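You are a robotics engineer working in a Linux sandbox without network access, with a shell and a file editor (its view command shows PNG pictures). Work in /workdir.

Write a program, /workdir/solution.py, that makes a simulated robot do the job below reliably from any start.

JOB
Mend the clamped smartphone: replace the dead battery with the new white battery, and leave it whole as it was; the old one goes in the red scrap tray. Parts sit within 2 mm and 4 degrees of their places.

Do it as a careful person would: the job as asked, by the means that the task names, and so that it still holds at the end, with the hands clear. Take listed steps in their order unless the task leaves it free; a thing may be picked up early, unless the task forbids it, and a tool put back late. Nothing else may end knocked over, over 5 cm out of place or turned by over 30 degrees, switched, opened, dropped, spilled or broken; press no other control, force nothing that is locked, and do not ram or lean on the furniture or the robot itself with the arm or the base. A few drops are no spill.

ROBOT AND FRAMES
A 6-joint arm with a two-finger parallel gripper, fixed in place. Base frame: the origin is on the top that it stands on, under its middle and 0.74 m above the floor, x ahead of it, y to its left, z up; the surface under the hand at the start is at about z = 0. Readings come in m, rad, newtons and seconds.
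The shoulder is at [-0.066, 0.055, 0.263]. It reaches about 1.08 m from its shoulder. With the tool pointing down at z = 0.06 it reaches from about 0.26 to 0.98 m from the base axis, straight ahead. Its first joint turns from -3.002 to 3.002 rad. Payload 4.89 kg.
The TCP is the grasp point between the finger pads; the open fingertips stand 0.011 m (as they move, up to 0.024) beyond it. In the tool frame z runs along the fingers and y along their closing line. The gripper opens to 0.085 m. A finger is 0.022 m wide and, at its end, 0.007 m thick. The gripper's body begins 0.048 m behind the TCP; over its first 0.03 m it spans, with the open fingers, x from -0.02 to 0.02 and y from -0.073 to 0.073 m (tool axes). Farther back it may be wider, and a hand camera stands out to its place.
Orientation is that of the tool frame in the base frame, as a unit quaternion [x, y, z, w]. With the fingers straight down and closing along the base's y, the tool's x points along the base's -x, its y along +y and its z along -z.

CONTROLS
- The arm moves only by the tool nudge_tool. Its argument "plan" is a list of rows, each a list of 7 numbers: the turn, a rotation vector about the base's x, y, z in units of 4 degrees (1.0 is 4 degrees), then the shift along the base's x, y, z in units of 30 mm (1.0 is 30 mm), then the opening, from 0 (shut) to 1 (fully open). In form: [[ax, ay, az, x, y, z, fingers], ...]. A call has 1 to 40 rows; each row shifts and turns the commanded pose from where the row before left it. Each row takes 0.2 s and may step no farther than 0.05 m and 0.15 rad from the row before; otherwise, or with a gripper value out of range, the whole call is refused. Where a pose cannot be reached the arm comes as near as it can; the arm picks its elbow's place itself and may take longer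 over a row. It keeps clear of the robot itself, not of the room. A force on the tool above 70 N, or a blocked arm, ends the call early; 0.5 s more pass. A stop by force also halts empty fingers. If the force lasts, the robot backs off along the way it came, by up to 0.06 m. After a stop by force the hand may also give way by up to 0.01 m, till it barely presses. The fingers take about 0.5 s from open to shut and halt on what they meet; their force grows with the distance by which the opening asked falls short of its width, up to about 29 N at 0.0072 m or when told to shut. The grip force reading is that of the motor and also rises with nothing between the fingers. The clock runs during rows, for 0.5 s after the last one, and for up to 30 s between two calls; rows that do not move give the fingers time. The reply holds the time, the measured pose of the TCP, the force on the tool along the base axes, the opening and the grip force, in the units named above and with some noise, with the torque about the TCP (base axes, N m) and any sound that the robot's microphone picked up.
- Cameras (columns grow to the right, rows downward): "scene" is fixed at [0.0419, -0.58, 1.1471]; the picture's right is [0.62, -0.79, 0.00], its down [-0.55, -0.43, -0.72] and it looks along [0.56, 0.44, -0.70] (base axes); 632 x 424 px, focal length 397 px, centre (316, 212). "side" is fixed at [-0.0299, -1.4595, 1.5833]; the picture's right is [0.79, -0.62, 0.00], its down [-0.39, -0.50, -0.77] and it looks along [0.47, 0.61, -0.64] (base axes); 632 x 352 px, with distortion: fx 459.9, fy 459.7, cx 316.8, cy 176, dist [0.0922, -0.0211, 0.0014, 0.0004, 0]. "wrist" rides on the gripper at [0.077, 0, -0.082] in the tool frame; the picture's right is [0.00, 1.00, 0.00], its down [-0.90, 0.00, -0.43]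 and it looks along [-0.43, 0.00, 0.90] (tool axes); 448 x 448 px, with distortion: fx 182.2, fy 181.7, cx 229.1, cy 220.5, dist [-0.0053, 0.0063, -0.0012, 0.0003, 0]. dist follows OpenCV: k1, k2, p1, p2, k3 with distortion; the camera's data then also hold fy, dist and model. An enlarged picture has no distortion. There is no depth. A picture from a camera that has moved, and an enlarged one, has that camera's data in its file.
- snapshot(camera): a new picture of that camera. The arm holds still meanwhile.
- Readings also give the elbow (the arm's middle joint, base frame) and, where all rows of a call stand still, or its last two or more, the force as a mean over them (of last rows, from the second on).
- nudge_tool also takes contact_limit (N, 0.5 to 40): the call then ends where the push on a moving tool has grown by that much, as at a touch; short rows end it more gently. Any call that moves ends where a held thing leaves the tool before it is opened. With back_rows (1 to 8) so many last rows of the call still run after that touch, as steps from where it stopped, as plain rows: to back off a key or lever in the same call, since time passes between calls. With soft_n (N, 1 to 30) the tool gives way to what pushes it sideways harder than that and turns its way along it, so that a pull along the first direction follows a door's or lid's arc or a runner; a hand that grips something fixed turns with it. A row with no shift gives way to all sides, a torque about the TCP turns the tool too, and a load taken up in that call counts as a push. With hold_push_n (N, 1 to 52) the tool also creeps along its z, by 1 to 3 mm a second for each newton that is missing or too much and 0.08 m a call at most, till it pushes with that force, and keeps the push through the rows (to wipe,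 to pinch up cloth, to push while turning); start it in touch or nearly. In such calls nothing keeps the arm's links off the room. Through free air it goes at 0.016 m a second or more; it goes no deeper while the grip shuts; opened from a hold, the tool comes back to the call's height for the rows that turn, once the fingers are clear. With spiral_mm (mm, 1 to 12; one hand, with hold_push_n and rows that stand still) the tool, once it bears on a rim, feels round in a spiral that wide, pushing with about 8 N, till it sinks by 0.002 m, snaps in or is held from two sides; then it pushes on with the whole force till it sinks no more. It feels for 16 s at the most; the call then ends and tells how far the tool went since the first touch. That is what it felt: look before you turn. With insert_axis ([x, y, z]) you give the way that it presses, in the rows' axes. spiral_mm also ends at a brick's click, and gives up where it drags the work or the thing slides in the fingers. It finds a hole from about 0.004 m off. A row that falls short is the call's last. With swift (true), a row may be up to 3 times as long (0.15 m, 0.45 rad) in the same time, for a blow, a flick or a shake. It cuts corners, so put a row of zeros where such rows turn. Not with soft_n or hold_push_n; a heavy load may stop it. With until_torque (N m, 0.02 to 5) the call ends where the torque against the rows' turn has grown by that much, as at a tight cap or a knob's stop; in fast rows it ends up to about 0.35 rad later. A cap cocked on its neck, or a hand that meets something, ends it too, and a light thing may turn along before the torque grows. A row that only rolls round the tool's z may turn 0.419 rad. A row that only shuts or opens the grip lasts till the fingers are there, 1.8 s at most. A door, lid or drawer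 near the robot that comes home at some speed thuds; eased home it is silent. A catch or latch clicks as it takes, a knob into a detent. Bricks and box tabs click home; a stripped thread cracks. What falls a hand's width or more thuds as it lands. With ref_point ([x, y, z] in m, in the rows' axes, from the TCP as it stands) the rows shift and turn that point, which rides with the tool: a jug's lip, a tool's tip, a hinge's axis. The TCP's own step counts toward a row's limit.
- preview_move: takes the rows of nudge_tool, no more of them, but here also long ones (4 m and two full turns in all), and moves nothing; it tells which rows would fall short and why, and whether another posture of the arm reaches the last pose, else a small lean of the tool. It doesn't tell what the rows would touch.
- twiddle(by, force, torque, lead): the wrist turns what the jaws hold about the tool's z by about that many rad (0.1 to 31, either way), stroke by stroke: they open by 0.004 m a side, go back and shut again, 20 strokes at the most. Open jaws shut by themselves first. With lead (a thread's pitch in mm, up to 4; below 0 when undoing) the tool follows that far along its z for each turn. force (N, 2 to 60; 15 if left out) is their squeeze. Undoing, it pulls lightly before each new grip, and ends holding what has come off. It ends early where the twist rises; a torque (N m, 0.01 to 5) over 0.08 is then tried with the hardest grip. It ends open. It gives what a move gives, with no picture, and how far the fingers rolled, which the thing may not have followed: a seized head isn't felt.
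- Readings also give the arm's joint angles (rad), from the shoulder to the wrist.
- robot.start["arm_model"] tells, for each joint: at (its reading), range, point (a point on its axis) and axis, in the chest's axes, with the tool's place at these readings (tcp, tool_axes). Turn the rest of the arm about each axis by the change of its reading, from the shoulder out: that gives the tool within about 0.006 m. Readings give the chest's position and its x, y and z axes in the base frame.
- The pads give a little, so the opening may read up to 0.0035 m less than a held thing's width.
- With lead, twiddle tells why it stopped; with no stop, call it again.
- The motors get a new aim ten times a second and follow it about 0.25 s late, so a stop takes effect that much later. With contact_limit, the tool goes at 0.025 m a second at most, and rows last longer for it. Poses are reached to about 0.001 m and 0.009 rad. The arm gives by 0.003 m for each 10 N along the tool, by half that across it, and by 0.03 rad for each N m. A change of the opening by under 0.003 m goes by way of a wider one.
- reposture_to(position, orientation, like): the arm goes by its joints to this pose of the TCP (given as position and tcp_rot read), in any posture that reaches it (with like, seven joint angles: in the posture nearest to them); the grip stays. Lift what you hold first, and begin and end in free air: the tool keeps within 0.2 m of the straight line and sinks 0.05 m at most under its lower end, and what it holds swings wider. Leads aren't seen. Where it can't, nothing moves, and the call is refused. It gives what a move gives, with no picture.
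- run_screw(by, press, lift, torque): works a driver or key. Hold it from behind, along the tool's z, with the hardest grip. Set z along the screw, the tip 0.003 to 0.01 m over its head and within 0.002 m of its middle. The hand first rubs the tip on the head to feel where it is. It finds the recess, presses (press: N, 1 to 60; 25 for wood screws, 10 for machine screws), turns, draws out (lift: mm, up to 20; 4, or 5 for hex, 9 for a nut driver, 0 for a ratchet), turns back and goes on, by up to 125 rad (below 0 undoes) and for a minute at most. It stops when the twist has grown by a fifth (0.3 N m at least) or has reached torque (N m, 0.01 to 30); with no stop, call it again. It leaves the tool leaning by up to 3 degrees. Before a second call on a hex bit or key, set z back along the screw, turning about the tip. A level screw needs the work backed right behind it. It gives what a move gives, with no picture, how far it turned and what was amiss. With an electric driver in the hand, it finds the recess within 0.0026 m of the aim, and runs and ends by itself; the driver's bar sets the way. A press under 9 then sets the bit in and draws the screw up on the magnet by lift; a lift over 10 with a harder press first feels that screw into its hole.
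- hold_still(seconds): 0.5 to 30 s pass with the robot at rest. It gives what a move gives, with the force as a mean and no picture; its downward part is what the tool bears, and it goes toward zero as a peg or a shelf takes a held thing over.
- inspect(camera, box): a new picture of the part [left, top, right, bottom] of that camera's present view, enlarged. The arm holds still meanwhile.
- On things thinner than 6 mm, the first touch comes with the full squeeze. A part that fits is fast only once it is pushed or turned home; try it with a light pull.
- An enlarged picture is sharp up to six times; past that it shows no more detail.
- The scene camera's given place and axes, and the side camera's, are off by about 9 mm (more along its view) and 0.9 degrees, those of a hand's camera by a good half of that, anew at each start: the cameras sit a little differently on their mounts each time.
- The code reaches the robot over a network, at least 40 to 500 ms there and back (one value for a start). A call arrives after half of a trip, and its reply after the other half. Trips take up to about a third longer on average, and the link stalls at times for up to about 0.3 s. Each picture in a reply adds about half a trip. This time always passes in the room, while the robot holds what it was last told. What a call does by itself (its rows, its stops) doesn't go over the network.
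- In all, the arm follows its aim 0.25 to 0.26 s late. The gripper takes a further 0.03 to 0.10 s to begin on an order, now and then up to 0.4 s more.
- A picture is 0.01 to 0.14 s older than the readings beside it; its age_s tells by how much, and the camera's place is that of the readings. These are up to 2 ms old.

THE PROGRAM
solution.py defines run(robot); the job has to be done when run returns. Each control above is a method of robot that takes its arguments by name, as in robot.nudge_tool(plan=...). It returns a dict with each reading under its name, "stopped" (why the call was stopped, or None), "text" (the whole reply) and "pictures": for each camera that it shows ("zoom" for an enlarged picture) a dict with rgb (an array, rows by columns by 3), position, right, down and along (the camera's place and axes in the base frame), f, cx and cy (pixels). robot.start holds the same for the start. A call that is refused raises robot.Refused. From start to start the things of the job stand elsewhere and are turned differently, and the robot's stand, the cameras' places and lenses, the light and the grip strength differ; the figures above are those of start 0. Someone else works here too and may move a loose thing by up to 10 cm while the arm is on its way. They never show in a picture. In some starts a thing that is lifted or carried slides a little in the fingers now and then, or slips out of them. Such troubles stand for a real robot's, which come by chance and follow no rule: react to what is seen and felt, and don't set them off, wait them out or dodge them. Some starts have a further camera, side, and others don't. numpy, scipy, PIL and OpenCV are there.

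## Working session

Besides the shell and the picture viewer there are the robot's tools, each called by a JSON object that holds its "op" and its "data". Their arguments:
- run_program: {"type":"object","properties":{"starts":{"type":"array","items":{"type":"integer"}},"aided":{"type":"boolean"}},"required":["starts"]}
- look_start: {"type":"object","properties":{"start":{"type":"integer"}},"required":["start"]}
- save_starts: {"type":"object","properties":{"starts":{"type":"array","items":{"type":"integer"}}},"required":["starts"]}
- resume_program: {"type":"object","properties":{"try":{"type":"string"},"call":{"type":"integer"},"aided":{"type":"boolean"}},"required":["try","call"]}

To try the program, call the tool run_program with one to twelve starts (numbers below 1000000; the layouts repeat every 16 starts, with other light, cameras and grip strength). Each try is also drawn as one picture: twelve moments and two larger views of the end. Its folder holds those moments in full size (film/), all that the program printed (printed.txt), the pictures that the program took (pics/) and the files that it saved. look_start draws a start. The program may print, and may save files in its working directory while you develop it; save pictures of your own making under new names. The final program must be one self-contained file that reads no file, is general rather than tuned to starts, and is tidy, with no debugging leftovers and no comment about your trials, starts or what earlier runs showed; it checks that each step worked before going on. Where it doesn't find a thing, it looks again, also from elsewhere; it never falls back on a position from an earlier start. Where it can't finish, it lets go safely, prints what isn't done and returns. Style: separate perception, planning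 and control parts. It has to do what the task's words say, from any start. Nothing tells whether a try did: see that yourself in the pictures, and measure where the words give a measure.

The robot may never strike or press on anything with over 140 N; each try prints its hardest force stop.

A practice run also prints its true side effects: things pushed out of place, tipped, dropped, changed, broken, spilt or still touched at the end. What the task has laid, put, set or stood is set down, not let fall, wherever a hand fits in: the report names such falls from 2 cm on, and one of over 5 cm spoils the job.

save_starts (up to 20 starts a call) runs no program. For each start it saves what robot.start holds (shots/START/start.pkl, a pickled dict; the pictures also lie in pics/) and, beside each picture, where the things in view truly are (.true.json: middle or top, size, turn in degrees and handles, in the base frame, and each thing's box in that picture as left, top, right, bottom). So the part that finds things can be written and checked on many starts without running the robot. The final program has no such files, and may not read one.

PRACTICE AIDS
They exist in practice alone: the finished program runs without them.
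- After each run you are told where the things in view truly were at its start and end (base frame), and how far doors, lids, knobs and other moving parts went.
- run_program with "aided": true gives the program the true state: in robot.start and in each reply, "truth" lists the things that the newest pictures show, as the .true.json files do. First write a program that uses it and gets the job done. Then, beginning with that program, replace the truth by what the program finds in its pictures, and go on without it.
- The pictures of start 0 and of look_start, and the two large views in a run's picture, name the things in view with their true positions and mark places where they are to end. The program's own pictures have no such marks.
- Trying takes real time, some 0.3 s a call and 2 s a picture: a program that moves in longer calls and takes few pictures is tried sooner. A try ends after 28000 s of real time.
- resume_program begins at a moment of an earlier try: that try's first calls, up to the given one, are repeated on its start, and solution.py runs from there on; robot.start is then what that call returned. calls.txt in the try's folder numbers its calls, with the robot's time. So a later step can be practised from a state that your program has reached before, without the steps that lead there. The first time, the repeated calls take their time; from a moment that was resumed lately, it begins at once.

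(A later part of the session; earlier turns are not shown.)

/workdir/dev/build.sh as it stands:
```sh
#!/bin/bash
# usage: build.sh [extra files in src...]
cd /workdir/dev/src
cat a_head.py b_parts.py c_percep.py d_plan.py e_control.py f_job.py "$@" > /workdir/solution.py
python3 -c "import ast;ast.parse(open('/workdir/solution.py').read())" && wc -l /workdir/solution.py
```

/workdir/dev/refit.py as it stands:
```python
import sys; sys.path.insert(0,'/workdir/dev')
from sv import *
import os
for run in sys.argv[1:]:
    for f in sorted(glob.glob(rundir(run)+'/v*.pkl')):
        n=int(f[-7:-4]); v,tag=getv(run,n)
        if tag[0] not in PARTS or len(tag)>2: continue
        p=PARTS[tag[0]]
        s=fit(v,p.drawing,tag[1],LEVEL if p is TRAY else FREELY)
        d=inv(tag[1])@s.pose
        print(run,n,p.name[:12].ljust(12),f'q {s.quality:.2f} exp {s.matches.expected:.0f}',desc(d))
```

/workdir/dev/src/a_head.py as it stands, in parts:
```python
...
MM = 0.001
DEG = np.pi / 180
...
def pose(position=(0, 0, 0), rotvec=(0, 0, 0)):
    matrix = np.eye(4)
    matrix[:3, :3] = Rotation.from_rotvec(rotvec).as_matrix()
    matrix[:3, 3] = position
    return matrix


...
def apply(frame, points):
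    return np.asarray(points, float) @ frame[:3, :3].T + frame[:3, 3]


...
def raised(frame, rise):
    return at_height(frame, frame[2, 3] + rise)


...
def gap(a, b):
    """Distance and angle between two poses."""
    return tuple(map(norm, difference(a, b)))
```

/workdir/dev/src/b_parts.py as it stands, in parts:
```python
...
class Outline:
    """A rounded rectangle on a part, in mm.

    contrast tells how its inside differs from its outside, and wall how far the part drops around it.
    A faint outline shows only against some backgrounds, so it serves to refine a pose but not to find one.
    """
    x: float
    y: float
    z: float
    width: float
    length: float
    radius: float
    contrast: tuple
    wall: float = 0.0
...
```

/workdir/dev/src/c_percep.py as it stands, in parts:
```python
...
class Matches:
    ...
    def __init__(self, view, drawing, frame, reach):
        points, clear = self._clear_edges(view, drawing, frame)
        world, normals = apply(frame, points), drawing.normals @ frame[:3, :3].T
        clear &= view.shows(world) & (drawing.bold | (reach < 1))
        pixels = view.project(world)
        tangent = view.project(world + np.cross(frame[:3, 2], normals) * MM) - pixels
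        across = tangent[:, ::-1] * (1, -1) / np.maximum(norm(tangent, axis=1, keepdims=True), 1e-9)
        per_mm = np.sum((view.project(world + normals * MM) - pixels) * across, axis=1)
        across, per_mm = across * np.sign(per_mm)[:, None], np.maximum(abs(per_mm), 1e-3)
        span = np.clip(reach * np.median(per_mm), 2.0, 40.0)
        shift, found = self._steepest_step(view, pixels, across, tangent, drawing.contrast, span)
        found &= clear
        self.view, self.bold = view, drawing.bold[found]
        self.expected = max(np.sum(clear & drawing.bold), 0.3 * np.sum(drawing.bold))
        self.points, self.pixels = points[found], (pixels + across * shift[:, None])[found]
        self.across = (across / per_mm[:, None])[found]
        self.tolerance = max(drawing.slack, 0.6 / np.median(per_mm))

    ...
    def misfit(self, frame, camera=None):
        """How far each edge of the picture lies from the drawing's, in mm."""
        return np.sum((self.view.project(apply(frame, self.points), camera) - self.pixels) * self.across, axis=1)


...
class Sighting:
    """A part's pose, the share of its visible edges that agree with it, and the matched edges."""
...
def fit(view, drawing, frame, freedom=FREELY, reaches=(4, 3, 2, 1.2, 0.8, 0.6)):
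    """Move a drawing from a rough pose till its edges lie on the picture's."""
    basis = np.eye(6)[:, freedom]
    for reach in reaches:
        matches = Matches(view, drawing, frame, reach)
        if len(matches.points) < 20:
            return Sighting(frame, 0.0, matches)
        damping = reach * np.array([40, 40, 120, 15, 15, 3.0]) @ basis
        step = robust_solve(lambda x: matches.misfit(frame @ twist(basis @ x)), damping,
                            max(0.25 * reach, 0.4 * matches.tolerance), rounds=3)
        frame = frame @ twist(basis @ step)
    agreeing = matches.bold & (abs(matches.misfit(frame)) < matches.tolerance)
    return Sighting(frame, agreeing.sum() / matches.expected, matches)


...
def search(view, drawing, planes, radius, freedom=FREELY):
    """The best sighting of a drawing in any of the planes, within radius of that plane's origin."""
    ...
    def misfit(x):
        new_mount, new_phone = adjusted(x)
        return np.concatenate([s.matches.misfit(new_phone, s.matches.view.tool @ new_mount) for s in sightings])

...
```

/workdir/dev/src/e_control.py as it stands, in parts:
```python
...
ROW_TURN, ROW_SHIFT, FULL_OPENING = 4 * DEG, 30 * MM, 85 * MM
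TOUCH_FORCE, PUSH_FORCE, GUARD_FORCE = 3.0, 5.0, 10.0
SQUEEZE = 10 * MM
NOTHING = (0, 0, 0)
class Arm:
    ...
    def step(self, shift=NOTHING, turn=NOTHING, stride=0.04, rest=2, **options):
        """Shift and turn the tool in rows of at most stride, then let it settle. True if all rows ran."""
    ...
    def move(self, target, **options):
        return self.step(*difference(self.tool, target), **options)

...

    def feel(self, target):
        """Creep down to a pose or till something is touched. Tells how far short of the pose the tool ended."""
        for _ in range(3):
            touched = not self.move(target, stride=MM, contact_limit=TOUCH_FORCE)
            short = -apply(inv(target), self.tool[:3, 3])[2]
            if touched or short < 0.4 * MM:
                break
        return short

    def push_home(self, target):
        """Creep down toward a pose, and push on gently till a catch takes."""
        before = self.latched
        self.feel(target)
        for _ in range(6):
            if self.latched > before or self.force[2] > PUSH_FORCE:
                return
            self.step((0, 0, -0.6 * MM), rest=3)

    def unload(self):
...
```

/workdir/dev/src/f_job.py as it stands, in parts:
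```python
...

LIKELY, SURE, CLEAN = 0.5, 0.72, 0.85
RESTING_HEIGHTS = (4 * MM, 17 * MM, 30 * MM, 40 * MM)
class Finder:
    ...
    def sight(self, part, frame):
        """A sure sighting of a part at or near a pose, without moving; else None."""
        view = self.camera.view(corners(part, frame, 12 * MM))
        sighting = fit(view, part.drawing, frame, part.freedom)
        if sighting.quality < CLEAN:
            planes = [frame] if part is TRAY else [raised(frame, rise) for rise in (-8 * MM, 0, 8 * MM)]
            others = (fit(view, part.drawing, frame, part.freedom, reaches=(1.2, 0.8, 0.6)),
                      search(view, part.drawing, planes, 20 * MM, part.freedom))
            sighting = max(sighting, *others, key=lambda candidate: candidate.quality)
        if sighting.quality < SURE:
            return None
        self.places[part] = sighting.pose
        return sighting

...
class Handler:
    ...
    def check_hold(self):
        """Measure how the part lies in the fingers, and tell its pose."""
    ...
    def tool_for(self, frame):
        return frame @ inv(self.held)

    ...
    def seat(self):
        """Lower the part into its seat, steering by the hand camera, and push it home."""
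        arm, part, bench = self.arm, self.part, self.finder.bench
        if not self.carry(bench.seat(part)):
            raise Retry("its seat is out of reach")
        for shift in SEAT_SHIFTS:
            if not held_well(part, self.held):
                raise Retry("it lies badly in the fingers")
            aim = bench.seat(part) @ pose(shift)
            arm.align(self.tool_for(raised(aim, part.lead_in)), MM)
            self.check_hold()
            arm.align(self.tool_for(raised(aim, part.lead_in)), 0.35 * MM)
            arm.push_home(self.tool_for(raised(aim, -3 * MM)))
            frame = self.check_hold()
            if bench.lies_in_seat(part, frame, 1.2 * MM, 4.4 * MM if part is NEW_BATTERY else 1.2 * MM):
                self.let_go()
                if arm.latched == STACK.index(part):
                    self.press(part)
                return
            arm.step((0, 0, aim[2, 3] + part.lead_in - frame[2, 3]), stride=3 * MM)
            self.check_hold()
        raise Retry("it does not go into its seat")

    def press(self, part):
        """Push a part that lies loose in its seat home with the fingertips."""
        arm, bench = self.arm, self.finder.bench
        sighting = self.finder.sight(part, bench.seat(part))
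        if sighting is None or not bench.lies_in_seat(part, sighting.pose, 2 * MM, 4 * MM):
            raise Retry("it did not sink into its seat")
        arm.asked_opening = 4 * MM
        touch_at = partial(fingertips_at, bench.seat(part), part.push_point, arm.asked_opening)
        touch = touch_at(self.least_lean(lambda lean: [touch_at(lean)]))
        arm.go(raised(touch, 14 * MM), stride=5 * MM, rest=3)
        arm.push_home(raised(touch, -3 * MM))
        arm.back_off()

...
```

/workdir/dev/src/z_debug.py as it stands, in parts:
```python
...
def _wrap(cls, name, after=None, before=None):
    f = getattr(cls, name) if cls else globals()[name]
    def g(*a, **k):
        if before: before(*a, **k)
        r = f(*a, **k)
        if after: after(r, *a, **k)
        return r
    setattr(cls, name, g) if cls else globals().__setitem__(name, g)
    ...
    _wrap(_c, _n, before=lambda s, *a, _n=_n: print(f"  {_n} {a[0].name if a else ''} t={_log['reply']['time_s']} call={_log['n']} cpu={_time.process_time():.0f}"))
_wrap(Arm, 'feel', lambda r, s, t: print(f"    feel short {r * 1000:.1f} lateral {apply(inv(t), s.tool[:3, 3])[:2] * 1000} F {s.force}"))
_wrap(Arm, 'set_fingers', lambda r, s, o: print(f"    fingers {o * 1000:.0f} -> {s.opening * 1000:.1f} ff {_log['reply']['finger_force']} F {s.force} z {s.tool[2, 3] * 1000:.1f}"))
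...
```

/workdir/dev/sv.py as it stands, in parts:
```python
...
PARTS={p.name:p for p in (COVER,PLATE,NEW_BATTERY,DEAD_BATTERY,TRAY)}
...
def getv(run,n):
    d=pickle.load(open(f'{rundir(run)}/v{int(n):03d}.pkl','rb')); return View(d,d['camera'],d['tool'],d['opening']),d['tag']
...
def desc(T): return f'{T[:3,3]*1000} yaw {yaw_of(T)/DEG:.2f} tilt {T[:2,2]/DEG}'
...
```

```bash
cd /workdir; python3 - <<'EOF'
import re
def sub(path, old, new):
    s=open(path).read()
    assert s.count(old)==1, (path, old, s.count(old))
    open(path,'w').write(s.replace(old,new))
P='dev/src/c_percep.py'
sub(P,'''    agreeing = matches.bold & (abs(matches.misfit(frame)) < matches.tolerance)
    return Sighting(frame, agreeing.sum() / matches.expected, matches)
''','''    agreeing = abs(matches.misfit(frame)) < matches.tolerance
    bonus = np.sum(agreeing & ~matches.bold) / 2
    return Sighting(frame, (np.sum(agreeing & matches.bold) + bonus) / (matches.expected + bonus), matches)
''')
sub('dev/src/b_parts.py','''    A faint outline shows only against some backgrounds, so it serves to refine a pose but not to find one.
''','''    A faint outline shows only against some backgrounds, so it can refine and confirm a pose but not find one.
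''')
E='dev/src/e_control.py'
sub(E,'''TOUCH_FORCE, PUSH_FORCE, GUARD_FORCE = 3.0, 5.0, 10.0
''','''TOUCH_FORCE, GUARD_FORCE = 3.0, 10.0
PUSH_FORCES = (3.0, 6.0, 10.0)
''')
sub(E,'''    def feel(self, target):
        """Creep down to a pose or till something is touched. Tells how far short of the pose the tool ended."""
        for _ in range(3):
            touched = not self.move(target, stride=MM, contact_limit=TOUCH_FORCE)
            short = -apply(inv(target), self.tool[:3, 3])[2]
            if touched or short < 0.4 * MM:
                break
        return short

    def push_home(self, target):
        """Creep down toward a pose, and push on gently till a catch takes."""
        before = self.latched
        self.feel(target)
        for _ in range(6):
            if self.latched > before or self.force[2] > PUSH_FORCE:
                return
            self.step((0, 0, -0.6 * MM), rest=3)
''','''    def feel(self, target, force=TOUCH_FORCE):
        """Creep down to a pose or till something is touched. Tells how far short of the pose the tool ended."""
        for _ in range(4):
            touched = not self.move(target, stride=MM, contact_limit=force)
            short = -apply(inv(target), self.tool[:3, 3])[2]
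            if touched or abs(short) < 0.5 * MM:
                break
        return short

    def push_home(self, target):
        """Push toward a pose, a little harder each time, till a catch takes."""
        before = self.latched
        for force in PUSH_FORCES:
            if self.latched == before:
                self.feel(target, force)
''')
F='dev/src/f_job.py'
sub(F,'''            arm.push_home(self.tool_for(raised(aim, -3 * MM)))
            frame = self.check_hold()''','''            arm.feel(self.tool_for(raised(aim, -3 * MM)))
            frame = self.check_hold()''')
sub(F,'''        arm.push_home(raised(touch, -3 * MM))''','''        arm.push_home(raised(touch, -5 * MM))''')
sub(F,'''        """A sure sighting of a part at or near a pose, without moving; else None."""''','''        """A sighting of a part near a pose, or None. Glare may hide edges, so less will do right at that pose."""''')
sub(F,'''        if sighting.quality < SURE:
            return None
''','''        distance, angle = gap(sighting.pose, frame)
        if sighting.quality < (LIKELY if distance < 4 * MM and angle < 4 * DEG else SURE):
            return None
''')
sub(F,'LIKELY, SURE, CLEAN = 0.5, 0.72, 0.85','LIKELY, SURE, CLEAN = 0.55, 0.72, 0.85')
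sub('dev/src/z_debug.py',"_wrap(Arm, 'feel', lambda r, s, t:","_wrap(Arm, 'feel', lambda r, s, t, *a:")
EOF
python3 dev/refit.py 27_8 27_5 27_14 25_0 21_1 > /tmp/refit_new.txt; paste <(cut -c1-36 /tmp/refit_old.txt) <(cut -c1-36 /tmp/refit_new.txt) | awk '{ if ($0 ~ /q 0\.[0-8]/) print }'
cat > /tmp/t.py <<'EOF'
import sys; sys.path.insert(0,'/workdir/dev')
from sv import *
for n in (19,20,21,22,23,25,27,29,31,32):
    v,tag=getv('27_8',n); p=PARTS[tag[0]]
    s=search(v,p.drawing,tag[2],tag[3]); print(n,round(s.quality,2),desc(s.pose))
EOF
python3 /tmp/t.py
```

```text
27_5 19 camera cover q 0.89 exp 184 	27_5 19 camera cover q 0.91 exp 184 
27_5 41 new battery  q 0.87 exp 332 	27_5 41 new battery  q 0.87 exp 332 
27_5 54 back cover   q 0.89 exp 209 	27_5 54 back cover   q 0.89 exp 209 
27_14 33 new battery  q 0.84 exp 251	27_14 33 new battery  q 0.84 exp 251
27_14 36 new battery  q 0.88 exp 251	27_14 36 new battery  q 0.88 exp 251
27_14 49 back cover   q 0.88 exp 208	27_14 49 back cover   q 0.88 exp 208
27_14 51 back cover   q 0.86 exp 208	27_14 51 back cover   q 0.86 exp 208
25_0 32 new battery  q 0.85 exp 250 	25_0 32 new battery  q 0.85 exp 250 
25_0 44 camera cover q 0.89 exp 181 	25_0 44 camera cover q 0.91 exp 181 
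25_0 50 back cover   q 0.88 exp 206 	25_0 50 back cover   q 0.88 exp 206 
21_1 4 back cover   q 0.89 exp 380 [	21_1 4 back cover   q 0.89 exp 380 [
21_1 38 new battery  q 0.84 exp 249 	21_1 38 new battery  q 0.84 exp 249 
21_1 41 new battery  q 0.88 exp 250 	21_1 41 new battery  q 0.88 exp 250 
21_1 59 back cover   q 0.79 exp 208 	21_1 59 back cover   q 0.79 exp 208 
19 0.77 [ 167.15 -322.42    1.57] yaw -90.00 tilt [-0.05  0.3 ]
20 0.74 [ 166.48 -322.97    1.12] yaw -89.83 tilt [-1.22 -1.19]
21 0.76 [ 167.04 -322.68    1.7 ] yaw -90.03 tilt [-0.06  0.24]
22 0.71 [ 167.19 -322.74   -0.07] yaw -91.01 tilt [-4.37  8.48]
23 0.77 [ 167.68 -322.75   -0.55] yaw -90.49 tilt [-1.79  3.35]
25 0.77 [ 166.94 -322.42    1.76] yaw -90.06 tilt [0.16 0.48]
27 0.75 [ 167.16 -322.55    1.54] yaw -90.01 tilt [-0.12  0.2 ]
29 0.78 [ 167.06 -322.58    1.69] yaw -90.05 tilt [-0.01  0.5 ]
31 0.75 [ 166.94 -322.45    1.49] yaw -89.99 tilt [-0.1   0.19]
32 0.55 [ 367.75 -633.17   45.58] yaw 0.27 tilt [-3.69  1.  ]
```

```bash
cd /workdir; sed -i 's/(drawing.bold | (reach < 1))/(drawing.bold | (reach < 1.5))/' dev/src/c_percep.py; python3 /tmp/t.py; python3 dev/refit.py 27_8 27_5 27_14 25_0 21_1 > /tmp/refit_new2.txt; paste <(cut -c1-100 /tmp/refit_new.txt) <(cut -c18-100 /tmp/refit_new2.txt) | grep -E "camera|dead" | cut -c1-190 | head -90
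```

```text
19 0.82 [ 167.14 -322.41    1.62] yaw -90.01 tilt [0.02 0.32]
20 0.74 [ 166.48 -322.97    1.15] yaw -89.83 tilt [-1.19 -1.18]
21 0.82 [ 167.04 -322.68    1.76] yaw -90.04 tilt [0.04 0.23]
22 0.71 [ 167.21 -322.74   -0.48] yaw -90.75 tilt [-4.05  6.71]
23 0.7 [ 167.27 -322.75    0.14] yaw -89.94 tilt [-2.18  0.35]
25 0.84 [ 166.94 -322.42    1.77] yaw -90.06 tilt [0.19 0.48]
27 0.81 [ 167.14 -322.54    1.62] yaw -90.02 tilt [-0.01  0.2 ]
29 0.83 [ 167.06 -322.58    1.72] yaw -90.04 tilt [0.02 0.49]
31 0.8 [ 166.92 -322.43    1.59] yaw -90.00 tilt [0.04 0.21]
32 0.55 [ 368.52 -633.27   44.43] yaw 0.40 tilt [-3.99  0.7 ]
27_8 15 camera cover q 0.93 exp 184 [-0.  0.  0.] yaw 0.00 tilt [ 0.01 -0.  ]	ver q 0.93 exp 184 [-0.  0.  0.] yaw -0.01 tilt [-0.01  0.01]
27_8 16 camera cover q 0.99 exp 156 [-0. -0.  0.] yaw 0.00 tilt [0.   0.01]	ver q 0.99 exp 156 [-0.   -0.02  0.01] yaw 0.00 tilt [0.01 0.12]
27_8 17 camera cover q 1.00 exp 108 [ 0.  0. -0.] yaw -0.00 tilt [-0.  0.]	ver q 1.00 exp 108 [-0. -0.  0.] yaw 0.00 tilt [ 0. -0.]
27_8 18 camera cover q 0.96 exp 108 [-0. -0.  0.] yaw -0.00 tilt [0. 0.]	ver q 0.96 exp 108 [ 0. -0.  0.] yaw -0.00 tilt [0. 0.]
27_5 19 camera cover q 0.91 exp 184 [-0.    0.   -0.01] yaw 0.00 tilt [ 0.07 -0.02]	ver q 0.91 exp 184 [ 0.    0.01 -0.01] yaw -0.02 tilt [ 0.05 -0.03]
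27_5 20 camera cover q 0.99 exp 156 [ 0. -0.  0.] yaw -0.01 tilt [-0.01  0.  ]	ver q 0.99 exp 155 [-0. -0.  0.] yaw -0.02 tilt [-0.02  0.06]
27_5 21 camera cover q 1.00 exp 104 [-0. -0.  0.] yaw -0.00 tilt [ 0. -0.]	ver q 1.00 exp 104 [-0.01 -0.02  0.03] yaw 0.01 tilt [0.03 0.  ]
27_5 22 camera cover q 1.00 exp 103 [-0. -0.  0.] yaw 0.00 tilt [0. 0.]	ver q 1.00 exp 104 [-0. -0. -0.] yaw -0.00 tilt [-0.    0.02]
27_5 23 camera cover q 0.97 exp 184 [ 0.  0. -0.] yaw 0.00 tilt [ 0. -0.]	ver q 0.97 exp 184 [ 0.  0. -0.] yaw 0.00 tilt [ 0.01 -0.  ]
27_5 26 dead battery q 0.96 exp 175 [ 0. -0.  0.] yaw 0.00 tilt [0. 0.]	ery q 0.96 exp 175 [0. 0. 0.] yaw -0.00 tilt [0.01 0.  ]
27_5 27 dead battery q 0.95 exp 175 [-0. -0.  0.] yaw 0.00 tilt [-0.  0.]	ery q 0.96 exp 175 [-0. -0.  0.] yaw 0.00 tilt [-0.  0.]
27_5 28 dead battery q 0.93 exp 175 [ 0. -0.  0.] yaw -0.00 tilt [ 0. -0.]	ery q 0.83 exp 175 [-0.01 -0.18  0.14] yaw 0.03 tilt [ 0.04 -0.11]
27_5 29 dead battery q 0.99 exp 175 [ 0. -0. -0.] yaw -0.00 tilt [-0.  0.]	ery q 0.99 exp 175 [ 0.  0. -0.] yaw -0.00 tilt [-0.01  0.  ]
27_5 32 dead battery q 0.97 exp 175 [ 0. -0. -0.] yaw 0.00 tilt [ 0.01 -0.01]	ery q 0.97 exp 175 [ 0.   -0.   -0.01] yaw 0.00 tilt [ 0.04 -0.04]
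27_5 42 camera cover q 0.96 exp 184 [-0. -0.  0.] yaw 0.00 tilt [-0.  0.]	ver q 0.96 exp 184 [ 0. -0.  0.] yaw 0.00 tilt [ 0. -0.]
27_5 43 camera cover q 1.00 exp 154 [-0.  0. -0.] yaw 0.00 tilt [0. 0.]	ver q 1.00 exp 154 [-0. -0.  0.] yaw -0.00 tilt [-0. -0.]
27_5 44 camera cover q 1.00 exp 103 [ 0.  0. -0.] yaw -0.00 tilt [-0. -0.]	ver q 1.00 exp 103 [-0. -0.  0.] yaw 0.00 tilt [0. 0.]
27_5 45 camera cover q 1.00 exp 103 [ 0.  0. -0.] yaw 0.00 tilt [-0.  0.]	ver q 1.00 exp 103 [ 0.01  0.04 -0.04] yaw -0.02 tilt [-0.05  0.02]
27_5 46 camera cover q 1.00 exp 103 [ 0.  0. -0.] yaw 0.00 tilt [0. 0.]	ver q 0.99 exp 105 [-0.03 -0.11  0.11] yaw 0.03 tilt [0.12 0.01]
27_5 47 camera cover q 1.00 exp 103 [-0.   -0.01  0.02] yaw 0.02 tilt [ 0.02 -0.05]	ver q 1.00 exp 103 [ 0.03  0.07 -0.09] yaw -0.36 tilt [-0.53 -0.02]
27_5 48 camera cover q 0.99 exp 157 [-0.  0. -0.] yaw -0.01 tilt [-0.01  0.  ]	ver q 0.99 exp 157 [ 0.    0.01 -0.01] yaw -0.01 tilt [-0.03 -0.04]
27_5 49 camera cover q 0.92 exp 184 [ 0. -0.  0.] yaw 0.00 tilt [-0.01  0.02]	ver q 0.91 exp 184 [-0.  0. -0.] yaw -0.01 tilt [ 0.04 -0.02]
27_5 58 dead battery q 0.97 exp 175 [0. 0. 0.] yaw 0.00 tilt [0. 0.]	ery q 0.97 exp 175 [ 0.    0.   -0.02] yaw 0.02 tilt [ 0.08 -0.04]
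27_14 15 camera cover q 0.97 exp 172 [-0. -0.  0.] yaw -0.00 tilt [ 0. -0.]	over q 0.94 exp 173 [ 0.    0.03 -0.01] yaw -0.09 tilt [ 0.09 -0.19]
27_14 16 camera cover q 0.99 exp 157 [ 0.  0. -0.] yaw -0.00 tilt [-0.  0.]	over q 0.99 exp 157 [-0.   -0.01  0.01] yaw -0.00 tilt [0.   0.03]
27_14 17 camera cover q 1.00 exp 108 [-0. -0. -0.] yaw -0.00 tilt [0. 0.]	over q 1.00 exp 108 [ 0.01  0.03 -0.03] yaw -0.03 tilt [-0.03  0.02]
27_14 18 camera cover q 0.98 exp 108 [-0.  0. -0.] yaw 0.00 tilt [-0. -0.]	over q 0.98 exp 108 [ 0.  0. -0.] yaw -0.00 tilt [-0.  0.]
27_14 19 camera cover q 0.97 exp 174 [-0.  0.  0.] yaw -0.00 tilt [ 0. -0.]	over q 0.98 exp 174 [0. 0. 0.] yaw 0.00 tilt [ 0. -0.]
27_14 22 dead battery q 0.97 exp 175 [ 0.  0. -0.] yaw -0.00 tilt [-0. -0.]	tery q 0.97 exp 175 [ 0.  0. -0.] yaw -0.00 tilt [-0.  0.]
27_14 23 dead battery q 0.99 exp 175 [-0.  0. -0.] yaw -0.00 tilt [-0.  0.]	tery q 0.99 exp 175 [-0.  0.  0.] yaw 0.00 tilt [-0.01  0.  ]
27_14 24 dead battery q 1.00 exp 175 [-0.  0. -0.] yaw -0.00 tilt [-0.  0.]	tery q 0.99 exp 175 [-0.   -0.    0.01] yaw -0.00 tilt [-0.02  0.  ]
27_14 25 dead battery q 0.99 exp 175 [-0.  0. -0.] yaw -0.00 tilt [-0. -0.]	tery q 0.99 exp 175 [-0.  0.  0.] yaw 0.00 tilt [ 0.01 -0.  ]
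27_14 28 dead battery q 0.97 exp 175 [ 0. -0.  0.] yaw 0.00 tilt [ 0.01 -0.  ]	tery q 0.96 exp 175 [ 0.    0.04 -0.07] yaw -0.00 tilt [-0.05  0.03]
27_14 39 camera cover q 0.97 exp 174 [ 0. -0.  0.] yaw 0.00 tilt [-0.  0.]	over q 0.97 exp 174 [ 0. -0.  0.] yaw 0.00 tilt [ 0. -0.]
27_14 40 camera cover q 1.00 exp 160 [ 0.  0. -0.] yaw -0.00 tilt [-0. -0.]	over q 1.00 exp 160 [ 0.    0.01 -0.  ] yaw 0.00 tilt [-0.   -0.03]
27_14 41 camera cover q 0.98 exp 108 [ 0.  0. -0.] yaw 0.00 tilt [-0.  0.]	over q 0.98 exp 108 [ 0.  0. -0.] yaw 0.00 tilt [-0. -0.]
27_14 42 camera cover q 1.00 exp 108 [ 0.  0. -0.] yaw 0.00 tilt [-0. -0.]	over q 1.00 exp 108 [ 0.    0.01 -0.  ] yaw 0.00 tilt [-0.01 -0.01]
27_14 43 camera cover q 1.00 exp 108 [ 0.  0. -0.] yaw -0.01 tilt [-0.02 -0.  ]	over q 0.85 exp 108 [ 0.2   1.41 -1.1 ] yaw -0.35 tilt [-2.03 -0.14]
27_14 44 camera cover q 1.00 exp 108 [-0. -0.  0.] yaw 0.00 tilt [0. 0.]	over q 1.00 exp 108 [-0.03 -0.08  0.1 ] yaw 0.10 tilt [ 0.11 -0.01]
27_14 45 camera cover q 0.99 exp 172 [0. 0. 0.] yaw -0.00 tilt [ 0.01 -0.02]	over q 0.93 exp 173 [-0.    0.05 -0.  ] yaw -0.12 tilt [ 0.21 -0.4 ]
27_14 55 dead battery q 0.97 exp 175 [-0.  0. -0.] yaw -0.00 tilt [-0.  0.]	tery q 0.96 exp 175 [ 0.    0.03 -0.05] yaw -0.00 tilt [-0.01  0.02]
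25_0 15 camera cover q 0.98 exp 172 [ 0.    0.01 -0.01] yaw -0.03 tilt [ 0.01 -0.08]	ver q 0.92 exp 180 [-0.    0.03 -0.03] yaw -0.14 tilt [ 0.04 -0.23]
25_0 16 camera cover q 0.99 exp 160 [ 0. -0.  0.] yaw -0.01 tilt [-0.02 -0.01]	ver q 0.99 exp 160 [ 0.    0.05 -0.01] yaw -0.00 tilt [-0.12 -0.45]
25_0 17 camera cover q 1.00 exp 111 [ 0.  0. -0.] yaw -0.00 tilt [ 0. -0.]	ver q 1.00 exp 111 [ 0.01  0.04 -0.04] yaw -0.04 tilt [-0.04  0.02]
25_0 18 camera cover q 1.00 exp 111 [ 0.  0. -0.] yaw -0.00 tilt [-0. -0.]	ver q 1.00 exp 111 [-0. -0.  0.] yaw 0.00 tilt [-0.  0.]
25_0 19 camera cover q 0.94 exp 184 [-0.  0. -0.] yaw -0.00 tilt [-0. -0.]	ver q 0.94 exp 184 [ 0.  0. -0.] yaw 0.00 tilt [ 0. -0.]
25_0 22 dead battery q 0.95 exp 175 [-0.  0. -0.] yaw -0.00 tilt [ 0. -0.]	ery q 0.95 exp 175 [ 0.    0.01 -0.01] yaw 0.00 tilt [0.02 0.01]
25_0 23 dead battery q 0.97 exp 175 [-0. -0.  0.] yaw -0.00 tilt [-0.  0.]	ery q 0.93 exp 175 [-0.01  0.03 -0.  ] yaw 0.02 tilt [-0.1  -0.11]
25_0 24 dead battery q 0.99 exp 175 [-0.  0. -0.] yaw 0.00 tilt [-0. -0.]	ery q 0.96 exp 175 [-0.    0.01 -0.  ] yaw 0.01 tilt [-0.02 -0.05]
25_0 25 dead battery q 0.99 exp 175 [-0. -0.  0.] yaw 0.00 tilt [0. 0.]	ery q 0.99 exp 175 [ 0.  0. -0.] yaw 0.00 tilt [ 0. -0.]
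25_0 28 dead battery q 0.95 exp 175 [-0.   -0.    0.03] yaw 0.00 tilt [-0.02 -0.09]	ery q 0.95 exp 175 [ 0.   -0.    0.01] yaw 0.00 tilt [ 0.15 -0.12]
25_0 38 camera cover q 0.94 exp 182 [-0.  0. -0.] yaw 0.00 tilt [-0.  0.]	ver q 0.94 exp 183 [-0.  0.  0.] yaw -0.00 tilt [-0.  0.]
25_0 39 camera cover q 1.00 exp 168 [-0. -0.  0.] yaw 0.00 tilt [ 0. -0.]	ver q 1.00 exp 168 [ 0. -0.  0.] yaw -0.00 tilt [ 0. -0.]
25_0 40 camera cover q 0.99 exp 114 [-0. -0.  0.] yaw 0.00 tilt [0. 0.]	ver q 0.99 exp 114 [ 0.  0. -0.] yaw -0.00 tilt [-0. -0.]
25_0 41 camera cover q 1.00 exp 114 [0. 0. 0.] yaw 0.00 tilt [ 0.01 -0.03]	ver q 1.00 exp 114 [ 0.    0.01 -0.02] yaw -0.01 tilt [-0.02  0.03]
25_0 42 camera cover q 1.00 exp 115 [-0.   -0.01  0.01] yaw -0.01 tilt [ 0.01 -0.01]	ver q 1.00 exp 114 [ 0.01  0.04 -0.05] yaw -0.05 tilt [-0.05  0.  ]
25_0 43 camera cover q 1.00 exp 115 [ 0.  0. -0.] yaw -0.00 tilt [-0. -0.]	ver q 1.00 exp 115 [ 0.  0. -0.] yaw -0.01 tilt [-0.01 -0.  ]
25_0 44 camera cover q 0.91 exp 181 [-0.    0.01 -0.01] yaw -0.02 tilt [-0.02 -0.01]	ver q 0.91 exp 181 [-0.    0.01 -0.  ] yaw -0.03 tilt [-0.01  0.01]
25_0 53 dead battery q 0.95 exp 175 [-0. -0. -0.] yaw 0.00 tilt [-0.02  0.02]	ery q 0.95 exp 175 [0. 0. 0.] yaw 0.00 tilt [ 0.17 -0.11]
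21_1 16 camera cover q 0.93 exp 181 [-0.    0.    0.01] yaw -0.04 tilt [-0.01  0.01]	ver q 0.90 exp 182 [-0.01  0.06 -0.12] yaw -0.16 tilt [-0.24 -0.01]
21_1 18 camera cover q 1.00 exp 160 [-0. -0.  0.] yaw -0.00 tilt [0.   0.02]	ver q 1.00 exp 160 [-0.   -0.01 -0.  ] yaw -0.01 tilt [0.   0.07]
21_1 19 camera cover q 1.00 exp 110 [ 0. -0.  0.] yaw 0.00 tilt [0. 0.]	ver q 1.00 exp 110 [ 0.01  0.02 -0.03] yaw -0.01 tilt [-0.02  0.03]
21_1 20 camera cover q 0.99 exp 110 [-0. -0.  0.] yaw 0.00 tilt [0. 0.]	ver q 0.99 exp 110 [-0.  0. -0.] yaw -0.00 tilt [-0. -0.]
21_1 21 camera cover q 0.95 exp 183 [-0.  0. -0.] yaw 0.00 tilt [ 0. -0.]	ver q 0.94 exp 183 [ 0.  0. -0.] yaw 0.00 tilt [ 0.01 -0.  ]
21_1 25 dead battery q 1.00 exp 175 [ 0. -0.  0.] yaw -0.00 tilt [0. 0.]	ery q 1.00 exp 175 [-0.   -0.    0.01] yaw -0.00 tilt [0.01 0.01]
21_1 27 dead battery q 1.00 exp 175 [-0.  0. -0.] yaw 0.00 tilt [-0.  0.]	ery q 0.94 exp 175 [ 0.    0.05 -0.02] yaw 0.01 tilt [ 0.05 -0.22]
21_1 28 dead battery q 1.00 exp 175 [-0. -0.  0.] yaw 0.00 tilt [-0.  0.]	ery q 0.99 exp 175 [-0.01  0.03 -0.01] yaw 0.02 tilt [-0.15 -0.1 ]
21_1 29 dead battery q 1.00 exp 175 [-0.  0. -0.] yaw -0.00 tilt [ 0. -0.]	ery q 1.00 exp 175 [-0.  0. -0.] yaw -0.00 tilt [-0. -0.]
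21_1 32 dead battery q 0.99 exp 175 [-0.  0. -0.] yaw -0.00 tilt [-0. -0.]	ery q 0.99 exp 175 [-0.  0. -0.] yaw 0.00 tilt [-0. -0.]
21_1 44 camera cover q 0.95 exp 184 [0. 0. 0.] yaw 0.00 tilt [0. 0.]	ver q 0.95 exp 184 [ 0.  0. -0.] yaw 0.00 tilt [ 0.01 -0.  ]
21_1 46 camera cover q 1.00 exp 154 [-0. -0.  0.] yaw 0.00 tilt [0. 0.]	ver q 1.00 exp 154 [ 0.  0. -0.] yaw -0.00 tilt [-0.   -0.01]
21_1 47 camera cover q 1.00 exp 110 [-0.  0. -0.] yaw -0.00 tilt [ 0. -0.]	ver q 1.00 exp 110 [-0. -0.  0.] yaw -0.00 tilt [-0. -0.]
21_1 48 camera cover q 1.00 exp 110 [ 0.  0. -0.] yaw -0.00 tilt [-0.  0.]	ver q 1.00 exp 111 [ 0.    0.03 -0.03] yaw -0.02 tilt [-0.02  0.02]
21_1 49 camera cover q 1.00 exp 111 [-0.   -0.01  0.01] yaw 0.00 tilt [0.   0.01]	ver q 1.00 exp 112 [ 0.03  0.06 -0.07] yaw -0.24 tilt [-0.33 -0.11]
21_1 50 camera cover q 1.00 exp 112 [ 0. -0.  0.] yaw 0.00 tilt [-0.  0.]	ver q 1.00 exp 113 [ 0.02  0.06 -0.08] yaw -0.19 tilt [-0.24 -0.11]
21_1 51 camera cover q 0.92 exp 181 [-0.    0.02 -0.01] yaw -0.02 tilt [ 0.03 -0.  ]	ver q 0.89 exp 182 [-0.01  0.04 -0.02] yaw -0.16 tilt [ 0.17 -0.27]
21_1 62 dead battery q 1.00 exp 175 [ 0. -0.  0.] yaw -0.00 tilt [0. 0.]	ery q 0.99 exp 175 [-0.  0. -0.] yaw 0.00 tilt [ 0.   -0.01]
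```

```bash
cd /workdir; sed -i 's/(drawing.bold | (reach < 1.5))/(drawing.bold | (reach < 1))/' dev/src/c_percep.py; dev/build.sh z_debug.py
```

```text
1219 /workdir/solution.py
```

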